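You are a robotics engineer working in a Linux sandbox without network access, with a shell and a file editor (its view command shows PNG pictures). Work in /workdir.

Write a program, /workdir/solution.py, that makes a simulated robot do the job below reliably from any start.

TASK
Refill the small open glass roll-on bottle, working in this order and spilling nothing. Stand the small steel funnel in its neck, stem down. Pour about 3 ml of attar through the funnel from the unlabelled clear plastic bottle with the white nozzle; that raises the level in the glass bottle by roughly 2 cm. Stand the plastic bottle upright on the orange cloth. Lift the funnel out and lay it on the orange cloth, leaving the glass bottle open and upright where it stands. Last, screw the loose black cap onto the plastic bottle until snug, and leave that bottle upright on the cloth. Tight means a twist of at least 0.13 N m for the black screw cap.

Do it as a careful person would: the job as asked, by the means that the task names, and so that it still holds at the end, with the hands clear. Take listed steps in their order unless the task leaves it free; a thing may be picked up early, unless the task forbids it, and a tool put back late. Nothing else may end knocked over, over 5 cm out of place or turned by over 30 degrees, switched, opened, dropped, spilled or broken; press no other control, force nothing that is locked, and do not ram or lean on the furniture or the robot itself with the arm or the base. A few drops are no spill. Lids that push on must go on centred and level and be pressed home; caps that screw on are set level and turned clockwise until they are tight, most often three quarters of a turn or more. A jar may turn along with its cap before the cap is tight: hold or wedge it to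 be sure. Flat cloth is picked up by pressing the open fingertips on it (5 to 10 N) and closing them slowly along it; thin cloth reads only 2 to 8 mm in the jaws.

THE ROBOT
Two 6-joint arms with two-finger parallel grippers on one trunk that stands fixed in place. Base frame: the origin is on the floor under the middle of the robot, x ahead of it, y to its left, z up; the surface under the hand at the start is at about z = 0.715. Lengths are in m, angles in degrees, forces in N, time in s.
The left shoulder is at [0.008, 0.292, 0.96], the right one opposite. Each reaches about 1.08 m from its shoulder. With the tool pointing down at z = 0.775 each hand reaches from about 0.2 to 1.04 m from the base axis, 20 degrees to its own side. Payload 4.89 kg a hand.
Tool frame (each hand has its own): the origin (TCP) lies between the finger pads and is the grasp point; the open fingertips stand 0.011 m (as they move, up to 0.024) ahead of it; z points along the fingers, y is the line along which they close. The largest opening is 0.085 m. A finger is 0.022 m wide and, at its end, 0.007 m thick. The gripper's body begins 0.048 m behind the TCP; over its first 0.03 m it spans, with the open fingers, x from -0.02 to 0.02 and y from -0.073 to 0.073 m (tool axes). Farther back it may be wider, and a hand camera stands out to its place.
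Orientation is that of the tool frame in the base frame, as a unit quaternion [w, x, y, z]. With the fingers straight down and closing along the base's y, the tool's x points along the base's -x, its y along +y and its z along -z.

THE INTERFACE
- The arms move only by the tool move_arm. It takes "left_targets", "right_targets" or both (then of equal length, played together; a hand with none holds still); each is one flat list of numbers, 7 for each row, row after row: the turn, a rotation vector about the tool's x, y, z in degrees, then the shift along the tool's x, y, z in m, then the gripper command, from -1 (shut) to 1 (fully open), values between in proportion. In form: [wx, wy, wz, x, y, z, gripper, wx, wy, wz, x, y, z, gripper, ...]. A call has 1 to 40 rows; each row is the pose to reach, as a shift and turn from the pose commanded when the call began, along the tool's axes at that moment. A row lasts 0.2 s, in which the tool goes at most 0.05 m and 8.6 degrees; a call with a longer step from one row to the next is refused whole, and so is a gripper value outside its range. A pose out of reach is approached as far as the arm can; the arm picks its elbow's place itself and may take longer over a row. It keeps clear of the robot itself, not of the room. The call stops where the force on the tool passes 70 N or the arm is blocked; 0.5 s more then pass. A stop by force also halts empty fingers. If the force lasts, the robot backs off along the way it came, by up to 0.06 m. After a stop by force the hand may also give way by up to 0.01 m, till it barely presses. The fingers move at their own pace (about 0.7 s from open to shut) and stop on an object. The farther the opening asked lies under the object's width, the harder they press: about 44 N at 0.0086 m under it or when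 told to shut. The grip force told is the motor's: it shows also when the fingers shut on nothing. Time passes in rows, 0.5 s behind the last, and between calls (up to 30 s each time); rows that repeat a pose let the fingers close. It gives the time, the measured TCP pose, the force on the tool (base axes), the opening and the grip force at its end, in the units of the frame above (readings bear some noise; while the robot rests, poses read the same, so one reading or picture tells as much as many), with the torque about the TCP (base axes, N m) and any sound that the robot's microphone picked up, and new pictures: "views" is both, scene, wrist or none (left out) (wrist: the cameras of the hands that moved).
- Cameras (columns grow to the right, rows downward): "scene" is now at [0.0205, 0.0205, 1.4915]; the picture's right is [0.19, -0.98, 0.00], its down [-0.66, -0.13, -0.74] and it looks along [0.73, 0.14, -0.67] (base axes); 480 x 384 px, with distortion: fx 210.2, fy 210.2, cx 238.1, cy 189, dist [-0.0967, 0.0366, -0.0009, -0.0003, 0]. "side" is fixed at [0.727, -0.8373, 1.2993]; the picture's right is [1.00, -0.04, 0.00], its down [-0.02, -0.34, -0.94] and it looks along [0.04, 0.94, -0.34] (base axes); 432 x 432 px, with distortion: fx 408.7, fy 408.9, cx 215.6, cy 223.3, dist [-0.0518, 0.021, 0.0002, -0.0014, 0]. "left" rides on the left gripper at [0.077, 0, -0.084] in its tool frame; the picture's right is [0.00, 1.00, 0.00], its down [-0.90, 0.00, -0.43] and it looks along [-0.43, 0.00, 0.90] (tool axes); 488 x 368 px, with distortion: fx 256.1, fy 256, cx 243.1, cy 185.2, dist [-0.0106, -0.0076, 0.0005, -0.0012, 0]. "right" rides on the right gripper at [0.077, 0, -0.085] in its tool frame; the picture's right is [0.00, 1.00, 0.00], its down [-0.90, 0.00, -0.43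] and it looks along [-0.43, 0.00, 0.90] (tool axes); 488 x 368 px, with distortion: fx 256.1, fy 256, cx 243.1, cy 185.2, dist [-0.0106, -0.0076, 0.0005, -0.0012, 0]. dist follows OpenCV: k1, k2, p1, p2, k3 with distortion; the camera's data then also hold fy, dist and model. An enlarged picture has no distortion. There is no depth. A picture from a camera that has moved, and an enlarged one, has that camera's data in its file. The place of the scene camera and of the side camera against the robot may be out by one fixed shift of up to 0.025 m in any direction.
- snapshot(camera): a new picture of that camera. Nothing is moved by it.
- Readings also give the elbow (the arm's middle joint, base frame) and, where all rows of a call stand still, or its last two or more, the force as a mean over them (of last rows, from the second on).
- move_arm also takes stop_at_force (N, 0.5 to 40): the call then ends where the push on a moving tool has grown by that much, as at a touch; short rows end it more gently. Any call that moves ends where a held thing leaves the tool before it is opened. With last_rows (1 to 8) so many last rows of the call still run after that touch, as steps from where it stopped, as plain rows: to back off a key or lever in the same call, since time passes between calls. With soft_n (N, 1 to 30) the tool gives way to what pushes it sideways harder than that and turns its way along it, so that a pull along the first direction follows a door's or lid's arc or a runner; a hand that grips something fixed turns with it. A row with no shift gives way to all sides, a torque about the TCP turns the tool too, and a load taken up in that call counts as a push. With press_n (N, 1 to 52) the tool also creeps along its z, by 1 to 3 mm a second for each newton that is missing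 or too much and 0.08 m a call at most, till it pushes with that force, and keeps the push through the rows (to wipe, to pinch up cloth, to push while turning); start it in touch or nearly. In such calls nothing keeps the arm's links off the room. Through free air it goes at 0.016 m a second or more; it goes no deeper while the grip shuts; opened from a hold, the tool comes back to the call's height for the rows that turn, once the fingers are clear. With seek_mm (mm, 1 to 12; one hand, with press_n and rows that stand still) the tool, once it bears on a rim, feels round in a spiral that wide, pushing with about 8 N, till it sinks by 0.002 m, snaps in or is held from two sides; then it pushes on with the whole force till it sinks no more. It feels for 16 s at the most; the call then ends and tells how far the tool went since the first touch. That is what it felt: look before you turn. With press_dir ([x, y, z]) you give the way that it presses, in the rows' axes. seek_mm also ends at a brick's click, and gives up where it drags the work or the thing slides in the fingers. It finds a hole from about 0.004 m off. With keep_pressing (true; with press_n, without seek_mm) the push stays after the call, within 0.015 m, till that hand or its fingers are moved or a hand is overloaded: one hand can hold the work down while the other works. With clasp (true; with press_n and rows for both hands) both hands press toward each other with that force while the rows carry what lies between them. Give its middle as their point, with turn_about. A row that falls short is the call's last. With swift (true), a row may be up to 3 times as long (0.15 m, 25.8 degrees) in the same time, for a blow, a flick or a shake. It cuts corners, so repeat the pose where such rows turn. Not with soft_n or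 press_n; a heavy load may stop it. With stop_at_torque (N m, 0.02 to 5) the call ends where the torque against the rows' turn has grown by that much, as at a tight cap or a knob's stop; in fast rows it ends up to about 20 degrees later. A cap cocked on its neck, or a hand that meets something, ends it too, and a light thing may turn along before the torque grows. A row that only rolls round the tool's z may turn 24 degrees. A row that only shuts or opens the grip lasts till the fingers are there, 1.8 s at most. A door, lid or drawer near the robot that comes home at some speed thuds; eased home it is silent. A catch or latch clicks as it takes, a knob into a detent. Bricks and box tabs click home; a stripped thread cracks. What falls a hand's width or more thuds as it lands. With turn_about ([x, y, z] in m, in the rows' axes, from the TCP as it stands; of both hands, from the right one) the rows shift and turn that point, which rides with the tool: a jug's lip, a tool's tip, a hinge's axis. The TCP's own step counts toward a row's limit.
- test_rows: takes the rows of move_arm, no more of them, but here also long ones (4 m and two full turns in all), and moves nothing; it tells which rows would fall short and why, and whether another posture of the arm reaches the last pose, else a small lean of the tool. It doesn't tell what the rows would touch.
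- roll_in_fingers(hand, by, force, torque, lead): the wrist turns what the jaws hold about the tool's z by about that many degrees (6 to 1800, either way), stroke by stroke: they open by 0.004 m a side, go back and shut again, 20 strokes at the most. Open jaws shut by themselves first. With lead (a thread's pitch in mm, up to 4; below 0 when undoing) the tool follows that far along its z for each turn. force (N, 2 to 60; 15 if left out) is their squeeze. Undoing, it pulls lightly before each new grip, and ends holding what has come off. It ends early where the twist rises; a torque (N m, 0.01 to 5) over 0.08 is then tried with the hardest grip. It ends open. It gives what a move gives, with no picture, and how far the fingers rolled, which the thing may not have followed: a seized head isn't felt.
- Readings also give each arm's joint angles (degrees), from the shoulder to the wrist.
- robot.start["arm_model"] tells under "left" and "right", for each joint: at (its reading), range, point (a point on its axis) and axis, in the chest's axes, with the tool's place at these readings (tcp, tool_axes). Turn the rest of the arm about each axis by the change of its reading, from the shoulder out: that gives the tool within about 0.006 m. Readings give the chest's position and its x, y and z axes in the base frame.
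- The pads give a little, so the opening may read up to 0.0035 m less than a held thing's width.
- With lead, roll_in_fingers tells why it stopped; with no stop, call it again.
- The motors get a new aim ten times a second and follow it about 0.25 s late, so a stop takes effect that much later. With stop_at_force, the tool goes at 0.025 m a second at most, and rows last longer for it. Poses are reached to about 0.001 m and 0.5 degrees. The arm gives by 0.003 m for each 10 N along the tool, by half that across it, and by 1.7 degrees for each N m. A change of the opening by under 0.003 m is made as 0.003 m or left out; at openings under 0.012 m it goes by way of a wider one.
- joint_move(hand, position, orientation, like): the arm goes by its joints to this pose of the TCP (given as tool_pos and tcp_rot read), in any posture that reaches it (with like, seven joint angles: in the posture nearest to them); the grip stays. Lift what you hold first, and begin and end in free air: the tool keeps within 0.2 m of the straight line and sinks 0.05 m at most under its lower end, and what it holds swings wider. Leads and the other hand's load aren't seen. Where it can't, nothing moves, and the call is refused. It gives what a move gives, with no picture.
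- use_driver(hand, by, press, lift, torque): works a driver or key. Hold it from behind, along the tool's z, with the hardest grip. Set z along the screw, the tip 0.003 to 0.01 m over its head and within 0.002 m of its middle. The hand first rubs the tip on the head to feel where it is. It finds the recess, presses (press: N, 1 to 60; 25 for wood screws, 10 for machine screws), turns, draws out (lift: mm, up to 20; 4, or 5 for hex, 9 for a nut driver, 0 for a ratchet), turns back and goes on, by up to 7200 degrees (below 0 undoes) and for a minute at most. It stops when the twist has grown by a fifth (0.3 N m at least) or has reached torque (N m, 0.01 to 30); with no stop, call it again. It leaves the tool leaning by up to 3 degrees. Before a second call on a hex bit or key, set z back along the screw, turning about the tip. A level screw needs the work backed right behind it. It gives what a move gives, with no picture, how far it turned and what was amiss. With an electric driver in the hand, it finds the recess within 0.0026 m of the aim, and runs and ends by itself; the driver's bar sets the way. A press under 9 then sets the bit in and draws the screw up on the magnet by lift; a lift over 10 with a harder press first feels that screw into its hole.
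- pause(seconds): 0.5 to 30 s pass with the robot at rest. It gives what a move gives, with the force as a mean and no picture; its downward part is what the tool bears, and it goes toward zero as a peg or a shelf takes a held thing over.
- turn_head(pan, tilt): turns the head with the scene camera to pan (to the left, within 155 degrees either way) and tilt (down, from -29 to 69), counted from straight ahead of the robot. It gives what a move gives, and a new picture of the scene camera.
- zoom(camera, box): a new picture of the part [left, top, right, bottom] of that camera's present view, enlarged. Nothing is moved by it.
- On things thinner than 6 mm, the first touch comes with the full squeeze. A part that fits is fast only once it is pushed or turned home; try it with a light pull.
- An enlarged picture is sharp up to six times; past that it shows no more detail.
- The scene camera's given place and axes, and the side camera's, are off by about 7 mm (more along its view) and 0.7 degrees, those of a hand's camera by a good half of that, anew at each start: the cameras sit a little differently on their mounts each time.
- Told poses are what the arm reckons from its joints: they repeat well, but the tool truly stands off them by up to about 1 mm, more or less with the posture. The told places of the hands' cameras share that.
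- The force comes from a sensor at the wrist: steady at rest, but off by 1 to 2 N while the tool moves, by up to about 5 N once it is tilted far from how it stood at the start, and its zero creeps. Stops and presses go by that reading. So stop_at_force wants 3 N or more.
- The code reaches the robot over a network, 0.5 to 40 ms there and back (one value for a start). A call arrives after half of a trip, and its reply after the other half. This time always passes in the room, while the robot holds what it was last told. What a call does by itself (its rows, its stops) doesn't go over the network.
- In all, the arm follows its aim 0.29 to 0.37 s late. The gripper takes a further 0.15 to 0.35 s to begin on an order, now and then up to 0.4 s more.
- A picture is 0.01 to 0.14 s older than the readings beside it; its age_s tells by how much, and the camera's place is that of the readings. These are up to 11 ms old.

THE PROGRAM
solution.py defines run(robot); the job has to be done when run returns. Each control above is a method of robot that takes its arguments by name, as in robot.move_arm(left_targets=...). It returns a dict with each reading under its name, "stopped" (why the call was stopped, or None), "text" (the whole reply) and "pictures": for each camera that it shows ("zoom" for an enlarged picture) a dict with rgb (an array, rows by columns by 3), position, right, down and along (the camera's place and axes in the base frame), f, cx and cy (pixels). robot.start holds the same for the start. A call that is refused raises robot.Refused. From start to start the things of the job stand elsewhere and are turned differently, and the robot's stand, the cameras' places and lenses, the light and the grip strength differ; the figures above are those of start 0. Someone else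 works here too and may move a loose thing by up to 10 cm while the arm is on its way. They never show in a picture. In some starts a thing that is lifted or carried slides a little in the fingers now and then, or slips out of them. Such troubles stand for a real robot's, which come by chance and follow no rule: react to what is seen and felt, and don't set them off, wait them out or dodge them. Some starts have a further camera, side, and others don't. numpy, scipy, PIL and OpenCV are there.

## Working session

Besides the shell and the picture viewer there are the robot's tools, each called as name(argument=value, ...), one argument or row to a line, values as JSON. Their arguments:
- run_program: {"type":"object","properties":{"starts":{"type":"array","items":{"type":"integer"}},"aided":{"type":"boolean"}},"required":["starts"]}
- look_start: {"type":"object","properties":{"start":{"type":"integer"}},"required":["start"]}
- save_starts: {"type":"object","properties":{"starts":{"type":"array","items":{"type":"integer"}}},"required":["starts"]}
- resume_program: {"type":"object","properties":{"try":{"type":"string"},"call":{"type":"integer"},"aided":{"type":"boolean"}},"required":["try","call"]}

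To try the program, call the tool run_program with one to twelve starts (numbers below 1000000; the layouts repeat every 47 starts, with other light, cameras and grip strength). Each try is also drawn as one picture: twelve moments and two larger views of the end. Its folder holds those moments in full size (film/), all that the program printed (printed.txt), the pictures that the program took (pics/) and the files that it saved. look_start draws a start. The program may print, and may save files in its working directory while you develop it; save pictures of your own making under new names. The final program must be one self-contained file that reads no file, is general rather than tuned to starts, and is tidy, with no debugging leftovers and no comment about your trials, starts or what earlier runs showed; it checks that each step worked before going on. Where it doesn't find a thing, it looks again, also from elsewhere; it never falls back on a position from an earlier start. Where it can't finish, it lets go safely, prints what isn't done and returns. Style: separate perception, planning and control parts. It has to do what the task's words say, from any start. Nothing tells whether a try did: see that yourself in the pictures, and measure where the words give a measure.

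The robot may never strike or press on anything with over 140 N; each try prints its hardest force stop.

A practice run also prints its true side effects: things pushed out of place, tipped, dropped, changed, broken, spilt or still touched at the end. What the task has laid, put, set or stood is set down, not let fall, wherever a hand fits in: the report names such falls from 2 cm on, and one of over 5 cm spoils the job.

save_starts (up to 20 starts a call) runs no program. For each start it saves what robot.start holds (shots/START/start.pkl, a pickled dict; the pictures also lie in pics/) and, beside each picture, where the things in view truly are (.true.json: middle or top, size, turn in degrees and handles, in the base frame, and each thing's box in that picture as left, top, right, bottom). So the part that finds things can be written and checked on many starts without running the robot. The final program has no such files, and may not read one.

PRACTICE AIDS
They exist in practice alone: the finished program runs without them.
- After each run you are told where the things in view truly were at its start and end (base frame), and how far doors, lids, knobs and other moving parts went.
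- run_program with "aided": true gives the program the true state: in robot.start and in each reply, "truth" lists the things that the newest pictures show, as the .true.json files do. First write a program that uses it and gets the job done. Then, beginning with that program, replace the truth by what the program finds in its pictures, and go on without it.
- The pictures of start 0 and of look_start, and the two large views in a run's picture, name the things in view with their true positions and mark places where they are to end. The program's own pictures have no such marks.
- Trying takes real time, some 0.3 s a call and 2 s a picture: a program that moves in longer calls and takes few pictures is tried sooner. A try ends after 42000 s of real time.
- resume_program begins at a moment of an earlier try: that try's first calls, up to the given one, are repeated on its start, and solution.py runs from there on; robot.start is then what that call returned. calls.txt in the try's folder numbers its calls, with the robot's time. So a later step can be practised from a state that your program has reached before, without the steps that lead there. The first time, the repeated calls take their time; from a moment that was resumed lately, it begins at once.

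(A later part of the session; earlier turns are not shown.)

```bash
cd /workdir && cat src/a_geometry.py src/b1_views.py
```

```text
"""Refill a roll-on bottle through a funnel, then cap the bottle that was poured from.

The parts are: geometry, perception (pictures to poses), planning (poses to safe paths),
control (paths to robot calls) and the job, which runs and checks the steps in their order.
"""
import functools
import itertools
import math
from collections import namedtuple

import cv2
import numpy as np
from scipy.optimize import least_squares
from scipy.spatial.distance import cdist
from scipy.spatial.transform import Rotation

# ======================================================================================
# Geometry
# ======================================================================================

HANDS = ("left", "right")
UP = np.array([0.0, 0.0, 1.0])


class Trouble(Exception):
    """A step cannot go on as planned."""


def other(hand):
    return HANDS[hand == "left"]


def side_of(hand):
    return 1.0 if hand == "left" else -1.0


def norm(v):
    return math.sqrt(float(np.dot(v, v)))


def unit(v):
    return np.asarray(v, float) / norm(v)


def cross(a, b):
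    return np.array([a[1] * b[2] - a[2] * b[1], a[2] * b[0] - a[0] * b[2], a[0] * b[1] - a[1] * b[0]])


def flat(v):
    return np.array([v[0], v[1], 0.0])


def spin(vector):
    """Rotation matrix of a rotation vector in radians."""
    return cv2.Rodrigues(np.array(vector, float))[0]


def turn(axis, degrees):
    return spin(unit(axis) * math.radians(degrees))


def angle_between(a, b):
    return math.degrees(math.atan2(norm(cross(a, b)), float(np.dot(a, b))))


def swing(a, b):
    """The shortest rotation that takes direction a to direction b."""
    axis = cross(a, b)
    return turn(axis if norm(axis) > 1e-9 else across(a)[0], angle_between(a, b))


def across(axis):
    """Two unit vectors at right angles to the axis and to each other."""
    u = unit(cross(axis, (1.0, 0.0, 0.0) if abs(axis[0]) < 0.8 else (0.0, 1.0, 0.0)))
    return u, cross(unit(axis), u)


def heading(azimuth, elevation=0.0):
    a, e = math.radians(azimuth), math.radians(elevation)
    return np.array([math.cos(a) * math.cos(e), math.sin(a) * math.cos(e), math.sin(e)])


def azimuth_of(v):
    return math.degrees(math.atan2(v[1], v[0]))


def wrap(degrees):
    return (degrees + 180.0) % 360.0 - 180.0


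class Pose:
    """A place p and a rotation matrix R. For a thing, p is its foot and z runs along its axis."""

    def __init__(self, p, R=np.eye(3)):
        self.p, self.R = np.array(p, float), np.array(R, float)

    def __mul__(self, inner):
        return Pose(self.at(inner.p), self.R @ inner.R)

    @property
    def z(self):
        return self.R[:, 2]

    @property
    def tilt(self):
        return angle_between(self.z, UP)

    def inv(self):
        return Pose(-self.R.T @ self.p, self.R.T)

    def at(self, points):
        return np.asarray(points, float) @ self.R.T + self.p

    def local(self, points):
        return (np.asarray(points, float) - self.p) @ self.R

    def along(self, length):
        return self.p + length * self.z

    def shifted(self, v):
        return Pose(self.p + v, self.R)

    def raised(self, height):
        return self.shifted(height * UP)

    def turned(self, R, about):
        return Pose(about + R @ (self.p - about), R @ self.R)

    def rotvec(self):
        return Rotation.from_matrix(self.R).as_rotvec()

    def angle_to(self, goal):
        return math.degrees(math.acos(min(1.0, max(-1.0, (np.sum(self.R * goal.R) - 1) / 2))))

    def line_to(self, goal, step=0.02, degrees=6.0):
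        """Evenly spaced poses from here (left out) to the goal."""
        count = max(1, math.ceil(max(norm(goal.p - self.p) / step, self.angle_to(goal) / degrees)))
        w = (self.inv() * goal).rotvec()
        return [Pose(self.p + t * (goal.p - self.p), self.R @ spin(t * w)) for t in np.arange(1, count + 1) / count]


def tool_axes(azimuth, pitch, roll=0.0):
    """Fingers swung up from straight down by pitch; roll 0 has the camera underneath, 180 on top."""
    return turn(UP, azimuth) @ turn((0, 1, 0), -pitch) @ np.diag([-1.0, 1.0, -1.0]) @ turn(UP, roll)



# ======================================================================================
# Perception: pictures, the cloth and the hand cameras' true places
# ======================================================================================

TABLE = 0.715


def told_camera(picture):
    axes = np.column_stack([picture["right"], picture["down"], picture["along"]])
    return Pose(picture["position"], Rotation.from_matrix(axes).as_matrix())


def blur(image, sigma):
    return cv2.GaussianBlur(image, (0, 0), sigma)


def sample(image, pixels):
    pixels = np.ascontiguousarray(pixels, np.float32)
    return cv2.remap(image, pixels if pixels.ndim == 3 else pixels[None], None, cv2.INTER_LINEAR)


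def gradients(image, sigma):
    smooth = blur(image, sigma)
    return cv2.Sobel(smooth, -1, 1, 0, scale=1 / 8), cv2.Sobel(smooth, -1, 0, 1, scale=1 / 8)


class View:
    """An undistorted picture, its camera, and the hands (pose and opening) that may hide things in it."""

    def __init__(self, picture, name, fix=Pose(np.zeros(3)), hands=()):
        self.rgb = picture["rgb"].astype(np.float32)
        self.K = np.array([[picture["f"], 0, picture["cx"]], [0, picture["f"], picture["cy"]], [0, 0, 1.0]])
        self.size = np.array(self.rgb.shape[1::-1])
        self.name, self.hands = name, hands
        self.told = told_camera(picture)
        self.camera = self.told * fix
        self.fields = {}
        red, green, blue = cv2.split(blur(self.rgb, 1.5))
        self.orange = (red > 1.5 * green + 8) & (red > 1.6 * blue + 8)

    def project(self, points):
        v = self.camera.local(points) @ self.K.T
        return v[..., :2] / np.maximum(v[..., 2:], 1e-3)

    def rays(self, pixels):
        """Directions in the camera's own axes."""
        return np.column_stack([pixels, np.ones(len(pixels))]) @ np.linalg.inv(self.K).T

    def shows(self, points, margin=0.0):
        pixels = self.project(points)
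        return np.all((pixels > margin) & (pixels < self.size - 1 - margin), -1)

    def pixel_size(self, point):
        return norm(point - self.camera.p) / self.K[0, 0]

    def cloth(self):
        """The orange of the cloth with its dark pattern filled in."""
        reach = int(0.02 * self.K[0, 0]) | 1
        return cv2.morphologyEx(self.orange.astype(np.uint8), cv2.MORPH_CLOSE, np.ones((reach, reach), np.uint8))

    def pattern(self):
        """The cloth's pattern at even contrast, with the cloth's mask as a second layer."""
        if "pattern" not in self.fields:
            red, mask = self.rgb[..., 0], self.cloth().astype(np.float32)
            detail = blur(red, 0.8) - blur(red * mask, 10) / (blur(mask, 10) + 1e-3)
            self.fields["pattern"] = np.dstack([mask * detail / np.sqrt(blur(mask * detail ** 2, 10) + 25), mask])
        return self.fields["pattern"]


def hit_plane(camera, rays, height):
    rays = rays @ camera.R.T
    return camera.p + rays * ((height - camera.p[2]) / rays[:, 2:])


def plane_grid(middle, half, spacing):
    x, y = np.meshgrid(*(np.arange(-h, h, spacing) for h in half), indexing="ij")
    return middle + np.dstack([x, y, 0 * x])


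def overhead(views, grid):
    """Pictures from one standpoint, laid flat on the grid: the pattern and the cloth's mask."""
    layers = sum(sample(view.pattern(), view.project(grid)) for view in views)
    return layers[..., 0] / np.maximum(layers[..., 1], 1), np.minimum(layers[..., 1], 1)


def spot_cloth(view):
    """A first guess at the middle of the cloth's top, which lies above its hanging front in the picture."""
    count, labels, stats, _ = cv2.connectedComponentsWithStats(view.cloth())
    if count < 2:
        return None
    rows, columns = np.nonzero(labels == 1 + np.argmax(stats[1:, cv2.CC_STAT_AREA]))
    place = hit_plane(view.camera, view.rays([[np.median(columns), np.quantile(rows, 0.25)]]), TABLE + 0.12)[0]
    return place if len(rows) * view.pixel_size(place) ** 2 > 0.02 and place[0] > 0 else None


def match_spots(first, second, grid):
    """Pairs of places on the grid, however far apart, whose surroundings look alike in two overhead pictures."""
    finder = cv2.SIFT_create(1500)
    (spots_a, looks_a), (spots_b, looks_b) = (
        finder.detectAndCompute(np.clip(128 + 50 * pattern, 0, 255).astype(np.uint8), (mask > 0.9).astype(np.uint8))
        for pattern, mask in (first, second))
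    if min(len(spots_a), len(spots_b)) < 2:
        return np.zeros((0, 2, 3))
    pixels = [(spots_a[m.queryIdx].pt, spots_b[m.trainIdx].pt)
              for m, n in cv2.BFMatcher().knnMatch(looks_a, looks_b, 2) if m.distance < 0.7 * n.distance]
    pixels = np.reshape(pixels, (-1, 2, 2))
    return grid[0, 0] + np.dstack([pixels[..., 1], pixels[..., 0], 0 * pixels[..., 0]]) * (grid[1, 1] - grid[0, 0])


def match_patches(first, second, grid):
    """Pairs of nearby places on the grid where two overhead pictures show exactly the same bit of cloth."""
    (a, mask_a), (b, mask_b) = first, second
    half, reach, pairs = 16, 5, []
    edge = half + reach
    both = cv2.blur(mask_a * mask_b, (2 * half, 2 * half)) > 0.95
    for i, j in itertools.product(range(edge, a.shape[0] - edge, 24), range(edge, a.shape[1] - edge, 24)):
        if not both[i, j]:
            continue
        fit = cv2.matchTemplate(b[i - edge:i + edge + 1, j - edge:j + edge + 1],
                                a[i - half:i + half + 1, j - half:j + half + 1], cv2.TM_CCOEFF_NORMED)
        u, v = np.unravel_index(fit.argmax(), fit.shape)
        if fit[u, v] > 0.75 and 0 < min(u, v) and max(u, v) < 2 * reach:
            shift = [k - reach + (p - q) / (2 * (p + q - 2 * fit[u, v]) - 1e-9)
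                     for k, p, q in ((u, fit[u - 1, v], fit[u + 1, v]), (v, fit[u, v - 1], fit[u, v + 1]))]
            pairs.append([grid[i, j], grid[i, j] + np.append(shift, 0) * (grid[1, 1] - grid[0, 0])])
    return np.reshape(pairs, (-1, 2, 3))


def small_pose(x, shift, angle):
    return Pose(shift * x[:3], spin(angle * x[3:6]))


def calibrate(standpoints, guess):
    """Make all standpoints agree on the cloth's pattern.

    The unknowns are the cloth's height, each hand camera's seat and the arm's small error at each standpoint.
    Corrects the views, and gives the cameras' corrections and points all over the cloth's flat top.
    """
    def fixes(x):
        return {hand: small_pose(v, 0.004, 0.007) for hand, v in zip(HANDS, x[1:13].reshape(2, 6))}

    def cameras(x):
        fix = fixes(x)
        return [views[0].told * fix[views[0].name] * small_pose(v, 0.0005, 0.001)
                for views, v in zip(standpoints, x[13:].reshape(-1, 6))]

    def places(x):
        """Where both rays of each match meet the cloth, and how far that is from their cameras."""
        poses = cameras(x)
        origins = np.array([pose.p for pose in poses])[seen_from]
        ways = np.einsum("nkij,nkj->nki", np.array([pose.R for pose in poses])[seen_from], rays)
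        lengths = (guess[2] + 0.05 * x[0] - origins[..., 2:]) / ways[..., 2:]
        return origins + lengths * ways, lengths.mean(1)

    def gaps(x):
        points, lengths = places(x)
        return (points[:, 0, :2] - points[:, 1, :2]) / lengths

    def misfit(x, scale):
        r = gaps(x) / scale
        return np.append(r / np.sqrt(1 + (r ** 2).sum(1, keepdims=True)), 0.5 * x)

    x = np.zeros(13 + 6 * len(standpoints))
    for matcher, spacing, scales in ((match_spots, 0.001, (0.025, 0.008, 0.002)), (match_patches, 0.0007, (0.0008,))):
        grid = plane_grid(guess + 0.05 * x[0] * UP, (0.2, 0.28), spacing)
        flats, poses = [overhead(views, grid) for views in standpoints], cameras(x)
        seen_from, rays = [], []
        for both in itertools.combinations(range(len(standpoints)), 2):
            pairs = matcher(flats[both[0]], flats[both[1]], grid)
            for pair in pairs[::1 + len(pairs) // 100]:
                seen_from.append(both)
                rays.append([unit(poses[k].local(point)) for k, point in zip(both, pair)])
        if len(rays) < 60:
            raise Trouble("the cloth's pattern could not be matched between the pictures")
        seen_from, rays = np.array(seen_from), np.array(rays)
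        if matcher is match_spots:
            x = max((np.append(level, x[1:]) for level in np.arange(-2.0, 2.1, 0.1)),
                    key=lambda x: np.exp(-(gaps(x) ** 2).sum(1) / 0.04 ** 2).sum())
        for scale in scales:
            x = least_squares(misfit, x, args=(scale,), max_nfev=12).x
        for views, camera in zip(standpoints, cameras(x)):
            for view in views:
                view.camera = camera
    agreed = np.linalg.norm(gaps(x), axis=1) < 0.002
    if DEBUG: print(agreed.sum(), '/', len(agreed), 'med', np.median(np.abs(gaps(x)) * 360).round(2), end='; ')
    return fixes(x), places(x)[0][agreed, 0]
```

```bash
cd /workdir && cat src/b2_shapes.py
```

```text
# ======================================================================================
# Perception: finding round things by their outlines
# ======================================================================================

class Shape:
    """A solid of revolution: its profile and the circles that show on it, as (radius, height) in mm."""

    def __init__(self, name, profile, circles, redness, sure, rests):
        """Redness weighs edges in the red layer; a score of sure tells the thing; it can rest at these tilts."""
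        self.name, self.redness, self.sure, self.rests = name, redness, sure, rests
        profile, circles = np.array(profile) / 1000, np.array(circles) / 1000
        self.radius, self.height = profile.max(0)
        walls = []
        for low, high in zip(profile, profile[1:]):
            count = round(norm(high - low) / 0.002)
            slope = (high[0] - low[0]) / max(high[1] - low[1], 1e-4)
            walls += [(*(low + (high - low) * (k + 0.5) / count), slope) for k in range(count)]
        self.walls = np.array(walls)
        self.rings = np.array([(r, h, angle) for r, h in circles
                               for angle in np.linspace(0, 2 * math.pi, 8 + int(r / 0.0006), endpoint=False)])
        self.discs = np.vstack([profile, self.walls[:, :2]])
        around = np.linspace(0, 2 * math.pi, 16, endpoint=False)
        self.surface = np.array([(r * math.cos(a), r * math.sin(a), h)
                                 for r, h in np.vstack([profile, self.walls[1::3, :2]]) for a in around])

    def outline(self, pose, eye):
        """Points on the edges that are seen from the eye, and the edges' directions there."""
        eye = pose.local(eye)
        r, h, slope = self.walls.T
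        cosine = (r + slope * (eye[2] - h)) / (math.hypot(eye[0], eye[1]) + 1e-9)
        r, h, slope, cosine = (np.tile(v[np.abs(cosine) < 0.97], 2) for v in (r, h, slope, cosine))
        angle = math.atan2(eye[1], eye[0]) + np.repeat([1, -1], len(r) // 2) * np.arccos(cosine)
        ring_r, ring_h, ring_angle = self.rings.T
        points = np.vstack([np.column_stack([r * np.cos(angle), r * np.sin(angle), h]),
                            np.column_stack([ring_r * np.cos(ring_angle), ring_r * np.sin(ring_angle), ring_h])])
        ways = np.vstack([np.column_stack([slope * np.cos(angle), slope * np.sin(angle), np.ones_like(h)]),
                          np.column_stack([-np.sin(ring_angle), np.cos(ring_angle), 0 * ring_h])])
        seen = ~self.hides(points, eye, -0.0004)
        return pose.at(points[seen]), ways[seen] @ pose.R.T

    def hides(self, points, eye, margin):
        """Which points lie behind the thing; all is given in its own axes."""
        part = (self.discs[:, 1] - points[:, 2:]) / (eye[2] - points[:, 2:] + 1e-9)
        cut = points[:, None, :2] + part[..., None] * (eye[:2] - points[:, None, :2])
        return ((part > 1e-4) & (part < 1) & (np.linalg.norm(cut, axis=2) < self.discs[:, 0] + margin)).any(1)


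    def rested(self, R, place):
        """The pose, turned by R, with its middle over the place and its lowest point on it."""
        lowest = (self.surface @ R[2]).min()
        return Pose(place - flat(R[:, 2]) * self.height / 2 - lowest * UP, R)


GLASS = Shape("glass bottle", [(8.8, 0), (8.8, 51), (6.6, 55), (6.6, 66)],
              [(8.6, 0), (6.6, 66), (5.2, 66)], 0.1, 0.19, ())
FUNNEL = Shape("funnel", [(3.5, 0), (3.5, 16), (19.5, 39), (19.5, 40)],
               [(19.5, 40), (19.4, 39.9)], 0.5, 0.27, (68, 180))
PLASTIC = Shape("plastic bottle",
                [(22.7, 0), (22.7, 70), (11.5, 76), (11.5, 78), (10, 79), (10, 94), (3.5, 94), (2.7, 103)],
                [(22.5, 0), (11.5, 77), (10, 94)], 0.2, 0.18, (90,))
CAP = Shape("cap", [(13, 0), (13, 26)], [(13, 0), (13, 26)], 1.0, 0.36, (90,))


def edge_field(view, redness, grain):
    """How clearly, and which way, edges run at each pixel (as doubled angles), with a layer of ones.

    Blue less a share of red is nearly even over the cloth's pattern, so clear things show in it.
    """
    key = (redness, grain)
    if key not in view.fields:
        layers = view.rgb @ np.array([[-0.2, 1], [0, 0], [1, 0]], np.float32)
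        gx, gy = gradients(layers, max(0.8, 0.6 * grain))
        power = gx ** 2 + gy ** 2
        weights = (np.array([1, redness]) / (6 * np.median(power[::3, ::3], (0, 1)) + 1e-3)).astype(np.float32)
        field = np.dstack([(gx ** 2 - gy ** 2) @ weights, 2 * gx * gy @ weights]) / (power @ weights + 1)[..., None]
        view.fields[key] = np.dstack([blur(field, grain), np.ones(power.shape[:2], np.float32)])
    return view.fields[key]


def out_of_sight(points, eye, hands, things):
    """Which points the hands (pose and opening) or the things (shape to pose) hide from the eye."""
    hidden = np.zeros(len(points), bool)
    for pose, opening in hands:
        start, end = pose.local(points)[:, None], pose.local(eye)
        low, high = hand_boxes(opening)[:, :-1] if norm(end) < 0.125 else hand_boxes(opening)
        a, b = (low - start) / (end - start + 1e-9), (high - start) / (end - start + 1e-9)
        hidden |= (np.maximum(np.minimum(a, b).max(2), 0) < np.minimum(np.maximum(a, b).min(2), 1)).any(1)
    for shape, pose in things.items():
        hidden |= shape.hides(pose.local(points), pose.local(eye), 0.001)
    return hidden


def without(things, *shapes):
    return {shape: pose for shape, pose in things.items() if shape not in shapes}


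def moved(pose, pivot, step):
    """The pose after a step: a shift, then a small turn about the pivot."""
    return pose.turned(spin(step[3:]), pivot).shifted(step[:3])


class Outline:
    """A thing's outline in some views, ready to be tried at many poses near the given one."""

    def __init__(self, shape, pose, views, tolerance, things):
        self.pivot = pose.along(shape.height / 2)
        self.parts, self.count = [], 0
        for view in views:
            if not view.shows(self.pivot, -0.07 / view.pixel_size(self.pivot)):
                continue
            points, ways = shape.outline(pose, view.camera.p)
            hidden = out_of_sight(points, view.camera.p, view.hands, without(things, shape))
            self.count = max(self.count, len(points))
            points, ways = points[~hidden], ways[~hidden]
            if len(points) < 4:
                continue
            along = view.project(points + 0.001 * ways) - view.project(points)
            doubled = 2 * np.arctan2(along[:, 1], along[:, 0])
            lens = view.K @ view.camera.R.T
            motions = np.vstack([np.broadcast_to(np.eye(3)[:, None], (3, *points.shape)),
                                 np.cross(np.eye(3)[:, None], points - self.pivot)]) @ lens.T
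            grain = 2 ** (round(2 * math.log2(max(tolerance / view.pixel_size(self.pivot), 0.7))) / 2)
            self.parts.append((edge_field(view, shape.redness, grain),
                               ((points - view.camera.p) @ lens.T).astype(np.float32),
                               motions.reshape(6, -1).astype(np.float32),
                               -np.column_stack([np.cos(doubled), np.sin(doubled), 0 * doubled]).astype(np.float32)))

    def scores(self, steps):
        """For each step, how well the pictures' edges bear the outline out: 0 by chance, 1 at best."""
        total, seen = np.zeros((2, len(steps)))
        for field, points, motions, normals in self.parts:
            v = points + (steps.astype(np.float32) @ motions).reshape(len(steps), -1, 3)
            found = sample(field, v[..., :2] / np.maximum(v[..., 2:], 1e-3))
            total += found.reshape(len(steps), -1) @ normals.ravel()
            seen += found[..., 2].sum(1)
        return total / (seen + 0.3 * self.count + 1e-9)


def freedoms(shape, pose, shifts, turns=(), about=None):
    """Steps of one standard deviation: shifts in m, and turns in degrees about a point (the foot if left out)."""
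    arm = pose.along(shape.height / 2) - (pose.p if about is None else about)
    return np.array([np.append(v, np.zeros(3)) for v in shifts]
                    + [np.append(cross(w, arm), w) for w in np.radians(turns)])


def fit(shape, pose, views, free, things, finest=0.0003):
    """The pose, within the freedoms, that the pictures bear out best, and its score."""
    random = np.random.default_rng(0)
    pivot, sizes = pose.along(shape.height / 2), np.array([1, 1, 1] + [shape.height / 3] * 3)
    mean, spread = np.zeros(len(free)), np.eye(len(free))
    tolerance = 0.003
    for count in [1500] * 2 + [400] * 10:
        reach = np.sqrt(np.diag(free.T @ spread @ free)) * sizes
        tolerance = max(finest, min(0.85 * tolerance, 0.4 * np.sort(reach)[-2]))
        outline = Outline(shape, moved(pose, pivot, mean @ free), views, tolerance, things)
        tries = random.multivariate_normal(np.zeros(len(free)), spread, count)
        tries[0] = 0
        merit = outline.scores(tries @ free) - 0.002 * ((mean + tries) ** 2).sum(1)
        best = tries[np.argsort(-merit)[:24]]
        weights = 0.88 ** np.arange(24)
        shift = weights @ best / weights.sum()
        spread = 0.15 * spread + 1.2 * np.cov(best.T, aweights=weights)
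        mean = mean + shift
    pose = moved(pose, pivot, mean @ free)
    return pose, support(shape, pose, views, things)


def support(shape, pose, views, things):
    return Outline(shape, pose, views, 0.0007, things).scores(np.zeros((1, 6)))[0]


def leaning(azimuth, tilt):
    return turn(UP, azimuth) @ turn((0, 1, 0), tilt)


def fit_resting(shape, pose, views, things, shift, tilt):
    """Fit a thing that rests on the cloth, and may be off by about that shift and tilt."""
    turns = [tilt * v for v in across(pose.z)]
    if 45 < pose.tilt < 135:
        turns = [(0, 0, 3 * tilt), tilt * unit(cross(pose.z, UP))]
    return fit(shape, pose, views, freedoms(shape, pose, np.diag([shift, shift, 0.001]), turns), things)


def fit_held(shape, pose, tool, views, things, loose=1.0):
    """Fit a thing in the fingers, where it can slide and swing between the pads."""
    x, y, z = tool.R.T
    free = freedoms(shape, pose, [0.003 * x, 0.0012 * y, 0.003 * z], [4 * y, 1.5 * cross(y, pose.z)], tool.p)
    return fit(shape, pose, views, loose * free, things)


def find(shape, places, views, things, tilts):
    """The best pose of a thing that rests near one of the places with one of the tilts, and its score."""
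    cell = plane_grid(np.array([0.001, 0.001, 0.0]), (0.024, 0.024), 0.002).reshape(-1, 3)
    turns = [leaning(azimuth, tilt) for tilt in tilts for azimuth in (range(0, 360, 15) if 0 < tilt < 180 else [0])]
    peaks = []
    for place, R in itertools.product(places, turns):
        pose = shape.rested(R, place)
        scores = Outline(shape, pose, views, 0.001, things).scores(np.hstack([cell, 0 * cell]))
        peaks.append((scores.max(), pose.shifted(cell[scores.argmax()])))
    peaks.sort(key=lambda peak: -peak[0])
    return max((fit_resting(shape, pose, views, things, 0.002, 2.0) for _, pose in peaks[:3]),
               key=lambda found: found[1], default=(None, 0.0))


def register(view, shape, pose, things):
    """Shift the camera so that the top of a thing shows exactly where it is taken to be."""
    top = pose.along(shape.height)
    ray = unit(top - view.camera.p)
    free = freedoms(shape, pose, [0.0015 * v for v in across(ray)], [0.5 * ray], top)
    seen, score = fit(shape, pose, [view], free, things)
    if score > 0.6 * shape.sure:
        view.camera = view.camera.shifted(top - seen.along(shape.height))


def pale_spots(views, middle, half):
    """Places just over the cloth that nearly all views show paler than cloth: something lies there."""
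    grid = plane_grid(middle + 0.006 * UP, half, 0.004)
    votes, seen = np.zeros((2, *grid.shape[:2]))
    for view in views:
        if view.orange.any():
            pale = blur(view.rgb[..., 2] - 0.2 * view.rgb[..., 0], 1.5) / np.median(view.rgb[view.orange, 0])
            votes += sample((pale > np.median(pale[view.orange]) + 0.15).astype(np.float32), view.project(grid))
            seen += view.shows(grid)
    return grid[votes > 0.85 * np.maximum(seen, 2)]


def surface_profile(view, glass):
    """How grey a level disc inside the glass bottle looks at each height; the attar's surface is grey."""
    disc = np.array([(x, y, 0) for x, y in itertools.product(np.linspace(-1, 1, 9), repeat=2) if x * x + y * y < 1.1])
    points = (glass.p + LEVELS[:, None] * glass.z)[:, None] + 0.006 * disc
    red, _, blue = cv2.split(sample(blur(view.rgb, 1.0), view.project(points)))
    return ((blue + 10) / (red + 10)).mean(1)


LEVELS = np.arange(0.0, 0.05, 0.00025)


def attar_level(view, glass, low, high):
    """The height of the attar's surface between two bounds, and how clearly it stands out."""
    profile = surface_profile(view, glass)
    sight = unit(view.camera.p - glass.along(0.02))
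    width = 0.0015 + 0.011 * sight[2] / norm(flat(sight))
    peak = profile - np.maximum(np.interp(LEVELS + width, LEVELS, profile), np.interp(LEVELS - width, LEVELS, profile))
    best = np.argmax(np.where((LEVELS >= low) & (LEVELS <= high), peak, -1))
    return LEVELS[best], peak[best]
```

```bash
cd /workdir && cat src/c1_kinematics.py src/c2_planner.py
```

```text
# ======================================================================================
# Planning: kinematics and clearances
# ======================================================================================

FULL_OPENING = 0.085
NO_POINTS = np.zeros((0, 3))


class Arm:
    """Closed-form kinematics of one arm. The left arm is the mirror image of the right one."""

    def __init__(self, start, hand):
        model = start["arm_model"][hand]
        points, axes = np.array(model["point"]), np.array(model["axis"])
        n = unit(axes[1])
        self.mirror = np.array([1.0, -side_of(hand), 1.0])
        self.base = points[0] + start["chest position"]
        self.upper, self.fore = (norm(v - n * (v @ n)) for v in (points[3] - points[1], points[4] - points[3]))
        self.offset = abs((points[5] - points[0]) @ n)
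        self.link = abs((points[6] - points[5]) @ unit(axes[5]))
        self.tool = abs((model["tcp"] - points[5]) @ unit(axes[6]))
        self.low, self.high = (np.delete(model["range"], 2, 0) + [4.0, -4.0]).T

    def solve(self, pose, flipped):
        """Joint angles that reach the pose with some travel to spare, or None."""
        z, x = self.mirror * pose.z, self.mirror * pose.R[:, 0]
        wrist = self.mirror * (pose.p - self.base) - self.tool * z
        radius = math.hypot(wrist[0], wrist[1])
        if radius < 2 * self.offset:
            return None
        q1 = math.atan2(wrist[1], wrist[0]) - math.asin(self.offset / radius)
        ahead, n = np.array([math.cos(q1), math.sin(q1), 0.0]), np.array([-math.sin(q1), math.cos(q1), 0.0])
        link = cross(z, n)
        sine = -norm(link) if flipped else norm(link)
        if abs(sine) < 0.3:
            return None
        link /= sine
        end = wrist - self.link * link
        out, up = end @ ahead, end[2]
        cosine = (out ** 2 + up ** 2 - self.upper ** 2 - self.fore ** 2) / (2 * self.upper * self.fore)
        if abs(cosine) > 0.975:
            return None
        q3 = math.acos(cosine)
        q2 = math.atan2(out, up) - math.atan2(self.fore * math.sin(q3), self.upper + self.fore * cosine)
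        q4 = q2 + q3 + math.pi / 2 - math.atan2(link @ ahead, link[2])
        q = np.degrees([q1, q2, q3, q4, math.atan2(sine, z @ n), math.atan2(cross(x, link) @ z, -link @ x)])
        middle = (self.low[3] + self.high[3]) / 2
        q[3] = middle + wrap(q[3] - middle)
        return q if np.all(q > self.low) and np.all(q < self.high) else None

    def forward(self, q):
        """The tool's pose and the corners of the arm from the shoulder to the wrist."""
        q1, q2, q3, q4, q5, q6 = np.radians(q)
        ahead, n = np.array([math.cos(q1), math.sin(q1), 0.0]), np.array([-math.sin(q1), math.cos(q1), 0.0])
        upper, fore, link = (math.sin(a) * ahead + math.cos(a) * UP for a in (q2, q2 + q3, q2 + q3 - q4 + math.pi / 2))
        z = math.cos(q5) * n + math.sin(q5) * cross(n, link)
        x = -math.cos(q6) * link - math.sin(q6) * cross(z, link)
        steps = [self.offset * n, self.upper * upper, -self.offset * n, self.fore * fore, self.offset * n,
                 self.link * link, self.tool * z]
        corners = np.cumsum(steps, 0) * self.mirror + self.base
        x, z = self.mirror * x, self.mirror * z
        return Pose(corners[-1], np.column_stack([x, cross(z, x), z])), corners

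    def spare(self, q):
        """How much farther the arm could stretch."""
        return self.upper + self.fore - math.sqrt(self.upper ** 2 + self.fore ** 2
                                                  + 2 * self.upper * self.fore * math.cos(math.radians(q[2])))

    def bearing(self, point):
        """The azimuth of the arm's own plane when it reaches for the point."""
        v = self.mirror * (point - self.base)
        return self.mirror[1] * (azimuth_of(v) - math.degrees(math.asin(self.offset / norm(flat(v)))))


# Balls that cover an arm: the link, the place along it and the radius.
ARM_BALLS = np.array([(0, 0.6, 0.06), (0, 0.8, 0.06), (0, 1, 0.07), (1, 1, 0.07), (2, 0.2, 0.05), (2, 0.35, 0.05),
                      (2, 0.5, 0.05), (2, 0.65, 0.05), (2, 0.8, 0.05), (2, 1, 0.06), (3, 0.5, 0.05), (3, 1, 0.06),
                      (4, 0.5, 0.048), (4, 1, 0.06), (5, 0.17, 0.043)])


def arm_balls(corners):
    link, part = ARM_BALLS[:, 0].astype(int), ARM_BALLS[:, 1:2]
    return corners[link] * (1 - part) + corners[link + 1] * part, ARM_BALLS[:, 2]


@functools.lru_cache(64)
def hand_boxes(opening):
    """Boxes in tool axes that cover the hand, as low and high corners; the fingers come first."""
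    y = opening / 2
    s = 0.013 * (1 - (max(opening - 0.008, 0.0) / 0.077) ** 2)
    wide = 0.062 + 0.15 * opening
    boxes = []
    for low, high in (((-0.011, y, s - 0.026), (0.011, y + 0.014, s + 0.011)),
                      ((-0.016, y, s - 0.045), (0.016, y + 0.034, s - 0.026)),
                      ((-0.02, y, -0.05), (0.02, min(y + 0.044, wide), s - 0.045))):
        boxes += [(low, high), ((low[0], -high[1], low[2]), (high[0], -low[1], high[2]))]
    boxes += [((-0.02, -wide, -0.098), (0.02, wide, -0.048)),
              ((-0.036, -0.036, -0.19), (0.036, 0.036, -0.096)),
              ((-0.054, -0.017, -0.122), (-0.03, 0.017, -0.08)),
              ((0.036, -0.014, -0.124), (0.1, 0.014, -0.08))]
    return np.array(boxes).transpose(1, 0, 2)


@functools.lru_cache(64)
def hand_points(opening):
    """Points all over the hand's boxes."""
    grids = [np.meshgrid(*(np.linspace(a, b, 2 + int((b - a) / 0.022)) for a, b in zip(low, high)))
             for low, high in zip(*hand_boxes(opening))]
    return np.vstack([np.stack(g, -1).reshape(-1, 3) for g in grids])


def box_distance(points, low, high):
    """Signed distance from each point to the nearest box."""
    d = np.maximum(low - points[:, None], points[:, None] - high)
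    return (np.sqrt((np.maximum(d, 0) ** 2).sum(2)) + np.minimum(d.max(2), 0)).min(1)



class Limb(namedtuple("Limb", "hand arm seat flipped opening load")):
    """An arm as it is set: its camera's seat, the wrist's side, the opening and points on what it holds."""

    def at(self, pose):
        q = self.arm.solve(pose, self.flipped)
        return None if q is None else Posture(self, q)

    def through(self, poses):
        """Postures along the poses, or None if the arm cannot pass through them smoothly."""
        postures = []
        for pose in poses:
            posture = self.at(pose)
            if posture is None or (postures and np.abs(posture.q - postures[-1].q).max() > 100):
                return None
            postures.append(posture)
        return postures

    def opened(self, opening):
        return self._replace(opening=opening, load=NO_POINTS)


class Posture:
    """A limb at some joint angles, as balls round the arm and boxes round the hand."""

    def __init__(self, limb, q):
        self.limb, self.q = limb, q
        self.pose, corners = limb.arm.forward(q)
        self.centres, self.radii = arm_balls(corners)
        self.hull, self.load = self.pose.at(hand_points(limb.opening)), self.pose.at(limb.load)

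    def distance(self, points, radii=0.0):
        """The gap to some points or balls, exact up to some centimetres."""
        gap = ((cdist(points, self.centres) - self.radii).min(1) - radii).min(initial=0.1)
        local = self.pose.local(points)
        near = np.linalg.norm(local + 0.08 * UP, axis=1) < 0.16 + radii
        gaps = box_distance(local[near], *hand_boxes(self.limb.opening))
        gap = min(gap, (gaps - (radii[near] if np.ndim(radii) else radii)).min(initial=0.1))
        return min(gap, (cdist(points, self.load).min(1, initial=0.2) - radii).min(initial=0.1))

    def gap_to(self, rival):
        return min(min(a.distance(np.vstack([b.hull, b.load])), a.distance(b.centres, b.radii))
                   for a, b in ((self, rival), (rival, self)))

    def strain(self):
        """A cost, in mm of clearance, for a nearly stretched arm and for a wrist near its limits."""
        return (250 * max(0.0, 0.04 - self.limb.arm.spare(self.q)) + 0.03 * abs(abs(self.q[4]) - 90)
                + 0.1 * max(0.0, abs(abs(self.q[4]) - 90) - 50) + 0.02 * max(0.0, abs(self.q[5]) - 100))


# ======================================================================================
# Planning: grasps, places, lookouts and routes
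# ======================================================================================

# How a thing is held: its width, the opening asked, how far out on the pads its axis lies,
# and the heights, pitches and rolls to choose from, the best first.
Grip = namedtuple("Grip", "shape width squeeze depth heights pitches rolls")
FUNNEL_GRIP = Grip(FUNNEL, 0.040, 0.034, 0.011, (0.039,), (45, 35, 55, 25, 68), (0, 180))
POURING_GRIP = Grip(PLASTIC, 0.045, 0.038, 0.007, (0.046, 0.058), (80, 72, 88), (180,))
STEADYING_GRIP = Grip(PLASTIC, 0.045, 0.037, 0.013, (0.058,), (88, 80), (180,))
CAP_GRIP = Grip(CAP, 0.026, 0.018, 0.012, (0.018,), (15, 25, 5, 35, 45), (0, 180))
PLAY = 0.022
SPINS = range(0, 360, 15)
LEAST_CLEARANCE = 0.004
FUNNEL_SEAT = 0.049
CAP_SEAT = 0.084

# A move to a pose, the pose from which the open hand comes or to which it leaves, and the merit in mm of clearance.
Move = namedtuple("Move", "merit limb pose away")
Pour = namedtuple("Pour", "merit azimuth way postures")
Capping = namedtuple("Capping", "merit holder swing")


def best(options):
    return max((option for option in options if option), key=lambda option: option.merit, default=None)


def park_pose(hand, flipped):
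    if flipped:
        return Pose([0.7, 0.36 * side_of(hand), 1.14], tool_axes(-15 * side_of(hand), 80, 180))
    return Pose([0.56, 0.36 * side_of(hand), 1.18], tool_axes(0, 10))


def looking(limb, eye, target, roll):
    """The tool's pose that has the camera at the eye and the target in the picture, clear of the fingers."""
    ray = unit(target - eye)
    right = unit(cross(UP, ray))
    R = turn(ray, roll) @ turn(right, -15) @ np.column_stack([right, cross(ray, right), ray])
    return Pose(eye, R) * limb.seat.inv()


def pouring_pose(in_hand, mouth, azimuth, way, tilt):
    """The tool's pose as the bottle is rolled over, one way or the other, with its nozzle coming over the mouth."""
    ahead = in_hand.R[2]
    upright = turn(UP, azimuth - azimuth_of(ahead))
    R = turn(heading(azimuth), way * tilt) @ upright
    back, above = np.interp(tilt, (0, 75), (0.075, 0)), np.interp(tilt, (0, 75, 90, 105), (0.055, 0.045, 0.021, 0.014))
    tip = mouth + above * UP + (back + 0.002) * way * heading(azimuth + 90)
    return Pose(tip - PLASTIC.height * R[:, 2], R) * in_hand.inv()


class Planner:
    """Plans in a scene: the cloth's flat top, the things that rest there, and points on small things lying about."""

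    def __init__(self, middle, half, things, litter):
        self.middle, self.half, self.things, self.litter = middle, half, things, litter
        self.obstacles = np.vstack([litter] + [pose.at(shape.surface) for shape, pose in things.items()])

    def supposing(self, things):
        return Planner(self.middle, self.half, things, self.litter)

    def headroom(self, points):
        """Height over the cloth, with a margin for taller things on the table far to either side."""
        beyond = (np.abs(points[:, 1] - self.middle[1]) > self.half[1] + 0.24) & (points[:, 0] > self.middle[0] - 0.1)
        return points[:, 2] - self.middle[2] - 0.1 * beyond

    def clearance(self, postures, rivals=(), enough=-1.0):
        """The least gap to the things, the cloth and the other arm; it gives up once that is under enough."""
        gap = 0.1
        for posture in postures:
            low = min(self.headroom(posture.hull).min(), (self.headroom(posture.centres) - posture.radii).min(),
                      self.headroom(posture.load).min(initial=0.1))
            gap = min(gap, 3 * low, posture.distance(self.obstacles), *(posture.gap_to(rival) for rival in rivals))
            if gap < enough:
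                break
        return gap

    def merit(self, postures, rivals=()):
        gap = self.clearance(postures, rivals, LEAST_CLEARANCE) if postures else 0.0
        if gap < LEAST_CLEARANCE:
            return None
        return 1000 * min(gap, 0.016) - max(posture.strain() for posture in postures)

    def move(self, limb, pose, bonus=0.0, rivals=()):
        """How the open hand best comes to a pose, or leaves it."""
        postures = limb.through([pose, pose.raised(0.025)])
        there = self.merit(postures, rivals)
        options = []
        for rise in (0.5, 1.5, 0.0) if there is not None else ():
            away = pose.shifted(0.07 * unit(rise * UP - pose.z))
            merit = self.merit(limb.through(pose.line_to(away, 0.025)), rivals)
            if merit is not None:
                options.append(Move(min(merit, there) + bonus, limb, pose, away))
                if merit >= there:
                    break
        return best(options)

    def grasps(self, grip, limbs):
        """All grasps of a thing, the best first, each with a label for its kind."""
        thing, around = self.things[grip.shape], self.supposing(without(self.things, grip.shape))
        options = []
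        for limb, flipped, height, pitch, roll in itertools.product(limbs, (False, True), *grip[4:]):
            bonus = -(grip.pitches.index(pitch) + grip.heights.index(height) + 2 * grip.rolls.index(roll)
                      + 3 * (flipped != limb.flipped) + 3 * flipped)
            for azimuth in SPINS:
                R = tool_axes(azimuth, pitch, roll)
                move = around.move(limb.opened(grip.width + PLAY)._replace(flipped=flipped),
                                   thing * Pose(height * UP - grip.depth * R[:, 2], R), bonus)
                if move:
                    options.append(((limb.hand, flipped, height, pitch, roll), move))
        return sorted(options, key=lambda option: -option[1].merit)

    def grasp(self, grip, limbs, sequel):
        """The best grasp, with an eye on what sequel(planner, limb, in_hand) plans for the thing once it is held."""
        after, chosen, tried = self.supposing(without(self.things, grip.shape)), None, set()
        for kind, move in self.grasps(grip, limbs):
            if chosen and move.merit + 16 <= chosen.merit:
                break
            if kind not in tried:
                tried.add(kind)
                plan = sequel(after, move.limb, move.pose.inv() * self.things[grip.shape])
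                chosen = best([chosen, plan and move._replace(merit=move.merit + plan.merit)])
        return chosen

    def spots(self, count, toward):
        """Places well inside the cloth with room round them, the best first, each with a bonus."""
        grid = plane_grid(self.middle, np.array(self.half) - (0.058, 0.08), 0.01).reshape(-1, 3)
        room = cdist(grid[:, :2], self.obstacles[:, :2]).min(1, initial=0.2)
        bonus = 150 * (np.minimum(room, 0.07) - 0.07) - 40 * np.linalg.norm(grid - toward, axis=1)
        spots = []
        for k in np.argsort(-bonus):
            if room[k] > 0.036 and len(spots) < count and all(norm(grid[k] - spot) > 0.035 for spot, _ in spots):
                spots.append((grid[k], bonus[k]))
        return spots

    def setting(self, limb, in_hand, target, bonus=0.0):
        """The best way to bring a held thing to the target, turned any way about its own axis."""
        return best(self.move(limb, target * Pose(np.zeros(3), turn(UP, azimuth)) * in_hand.inv(), bonus)
                    for azimuth in SPINS)

    def seating(self, limb, in_hand):
        glass = self.things[GLASS]
        return self.setting(limb, in_hand, Pose(glass.along(FUNNEL_SEAT), glass.R))

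    def standings(self, limb, in_hand):
        """Ways to stand a held thing on the cloth, the best first."""
        moves = [self.setting(limb, in_hand, Pose(spot), bonus) for spot, bonus in self.spots(16, self.middle - (0.2, 0, 0))]
        return sorted(filter(None, moves), key=lambda move: -move.merit)

    def bottle_place(self, limb, in_hand, limbs):
        """Where to stand the bottle so that the funnel can still be lifted out and the cap be screwed on."""
        options = []
        for move in self.standings(limb, in_hand)[:10]:
            after = self.supposing({**self.things, PLASTIC: move.pose * in_hand})
            sequels = [after.supposing(without(after.things, FUNNEL)).cap_grasp(limbs),
                       best(grasp for _, grasp in after.grasps(FUNNEL_GRIP, limbs))]
            options.append(move._replace(merit=move.merit + sum(plan.merit if plan else -50 for plan in sequels)))
            if options[-1].merit > 42 - 2 * len(options):
                break
        return best(options)

    def funnel_place(self, limb, in_hand, limbs):
        """Where to lay the funnel so that it is not in the way when the cap is screwed on."""
        options, unhindered = [], self.cap_grasp(limbs)
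        for move in self.layings(limb, in_hand, 12)[:6]:
            capping = self.supposing({**self.things, FUNNEL: move.pose * in_hand}).cap_grasp(limbs)
            loss = unhindered.merit - capping.merit if capping else 50 * bool(unhindered)
            options.append(move._replace(merit=move.merit - loss))
            if loss < 1:
                break
        return best(options)

    def layings(self, limb, in_hand, count):
        """Ways to lay the held funnel on its side, or nearly so, with the fingers beside it; the best first."""
        level = turn(UP, 90 - azimuth_of(in_hand.R[1]))
        moves = [best(self.move(limb, FUNNEL.rested(leaning(azimuth, way * tilt) @ level, spot) * in_hand.inv(),
                                bonus + 0.3 * (tilt - 68))
                      for azimuth in range(0, 360, 20) for way in (1, -1) for tilt in (68, 60, 52))
                 for spot, bonus in self.spots(count, self.middle)]
        return sorted(filter(None, moves), key=lambda move: -move.merit)

    def pours(self, limb, in_hand):
        """Ways to pour into the funnel, the best first; the bottle had best lie on its own arm's side."""
        mouth, options = self.things[FUNNEL].along(FUNNEL.height), []
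        for azimuth, way in itertools.product(range(-90, 91, 10), (1, -1)):
            postures = limb.opened(POURING_GRIP.width).through(
                pouring_pose(in_hand, mouth, azimuth, way, tilt) for tilt in (0, 25, 50, 75, 90, 105, 120, 135))
            merit = self.merit(postures)
            if merit is not None:
                options.append(Pour(merit + 2 * (way * side_of(limb.hand) - 1), azimuth, way, postures))
        return sorted(options, key=lambda option: -option.merit)

    def capping(self, limb, in_hand, holders):
        """A grasp that holds the bottle, and the widest clockwise swing of the cap's hand that stays clear of it."""
        bottle = self.things[PLASTIC]
        free = self.supposing(without(self.things, PLASTIC))
        poses = [bottle * Pose(CAP_SEAT * UP, turn(UP, -azimuth)) * in_hand.inv() for azimuth in SPINS]
        postures = [limb.through([pose, pose.raised(0.035)]) for pose in poses]
        postures = [pair if free.merit(pair) is not None else None for pair in postures]
        options = []
        for holder in holders:
            rival = [holder.limb.opened(STEADYING_GRIP.width).at(holder.pose)]
            merits = [free.merit(pair, rival) for pair in postures]
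            for first, count in itertools.product(range(len(poses)), (3, 4, 5, 6, 7)):
                run = [(first + k) % len(poses) for k in range(count)]
                if all(merits[k] is not None for k in run) and np.ptp([postures[k][0].q[5] for k in run]) < 200:
                    merit = min(holder.merit, *(merits[k] for k in run)) + 1.5 * (count - 7)
                    options.append(Capping(merit, holder, [poses[k] for k in run]))
        return best(options)

    def holders(self, limb):
        return [move for _, move in self.supposing(without(self.things, CAP)).grasps(STEADYING_GRIP, [limb])[:10]]

    def cap_grasp(self, limbs):
        holders = {other(limb.hand): self.holders(limb) for limb in limbs}
        return self.grasp(CAP_GRIP, limbs, lambda planner, limb, in_hand: planner.capping(limb, in_hand, holders[limb.hand]))

    def lookout(self, limb, points, rivals, things, elevations, apart_from=None):
        """A pose from which the camera sees the points past the things and the other hand in all its postures."""
        target, options = points.mean(0), []
        for azimuth, elevation, distance, roll in itertools.product(
                range(-120, 121, 15), elevations, (0.2, 0.25, 0.32), (0, 180, 90, -90)):
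            eye = target - distance * heading(azimuth, -elevation)
            posture = limb.at(looking(limb, eye, target, roll))
            if posture:
                apart = 90 if apart_from is None else abs(wrap(azimuth - apart_from))
                merit = (-posture.strain() - 30 * distance - 2 * elevations.index(elevation)
                         - 0.003 * (apart - 90) ** 2 - 2 * (abs(roll) == 90))
                options.append((merit, eye, posture))
        chosen = None
        for merit, eye, posture in sorted(options, key=lambda option: -option[0]):
            if chosen and merit <= chosen.merit:
                break
            if self.clearance([posture], rivals, 0.02) >= 0.02:
                hands = [(p.pose, p.limb.opening) for p in [posture, *rivals[-3:]]]
                hidden = out_of_sight(points, eye, hands, things).mean()
                chosen = best([chosen, Move(merit - 40 * hidden, limb, posture.pose, None)])
        return chosen

    def route(self, start, goal, rivals):
        """Poses from a posture to a goal: as direct as can be, else over and back from what is in the way."""
        limb, end = start.limb, start.limb.at(goal)
        if end is None or self.clearance([end], rivals) < 0.001:
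            return None
        needed = min(0.015, self.clearance([start, end], rivals) - 0.0015)
        outward = unit(flat(start.pose.p + goal.p - 2 * limb.arm.base))
        detours = itertools.product((0, 0.03, 0.07, 0.12, 0.2), (0, 0.03, 0.07, 0.12, 0.2), (0.0, 0.7))
        for first, last, back in sorted(detours, key=sum):
            a, b = start.pose.shifted(first * (UP - back * outward)), goal.shifted(last * (UP - back * outward))
            rise = limb.through(start.pose.line_to(a, 0.015)) if first else [start]
            fall = limb.through([b] + b.line_to(goal, 0.015))
            if rise and fall:
                postures = rise + sweep(rise[-1], fall[0]) + fall[1:]
                if self.clearance(postures, rivals, needed) >= needed:
                    return [posture.pose for posture in postures]
        return None


def sweep(start, end):
    """Postures from one to another as the joints turn evenly, easing in and out."""
    def between(parts):
        return [Posture(start.limb, start.q + part * (end.q - start.q)) for part in parts]

    rough = [posture.pose for posture in between(np.linspace(0, 1, 9))]
    pace = max(max(norm(a.p - b.p) / 0.03, a.angle_to(b) / 6.5) for a, b in zip(rough, rough[1:]))
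    count = math.ceil(8 * pace * math.pi / 2) + 1
    return between((1 - np.cos(np.arange(1, count + 1) * math.pi / count)) / 2)
```

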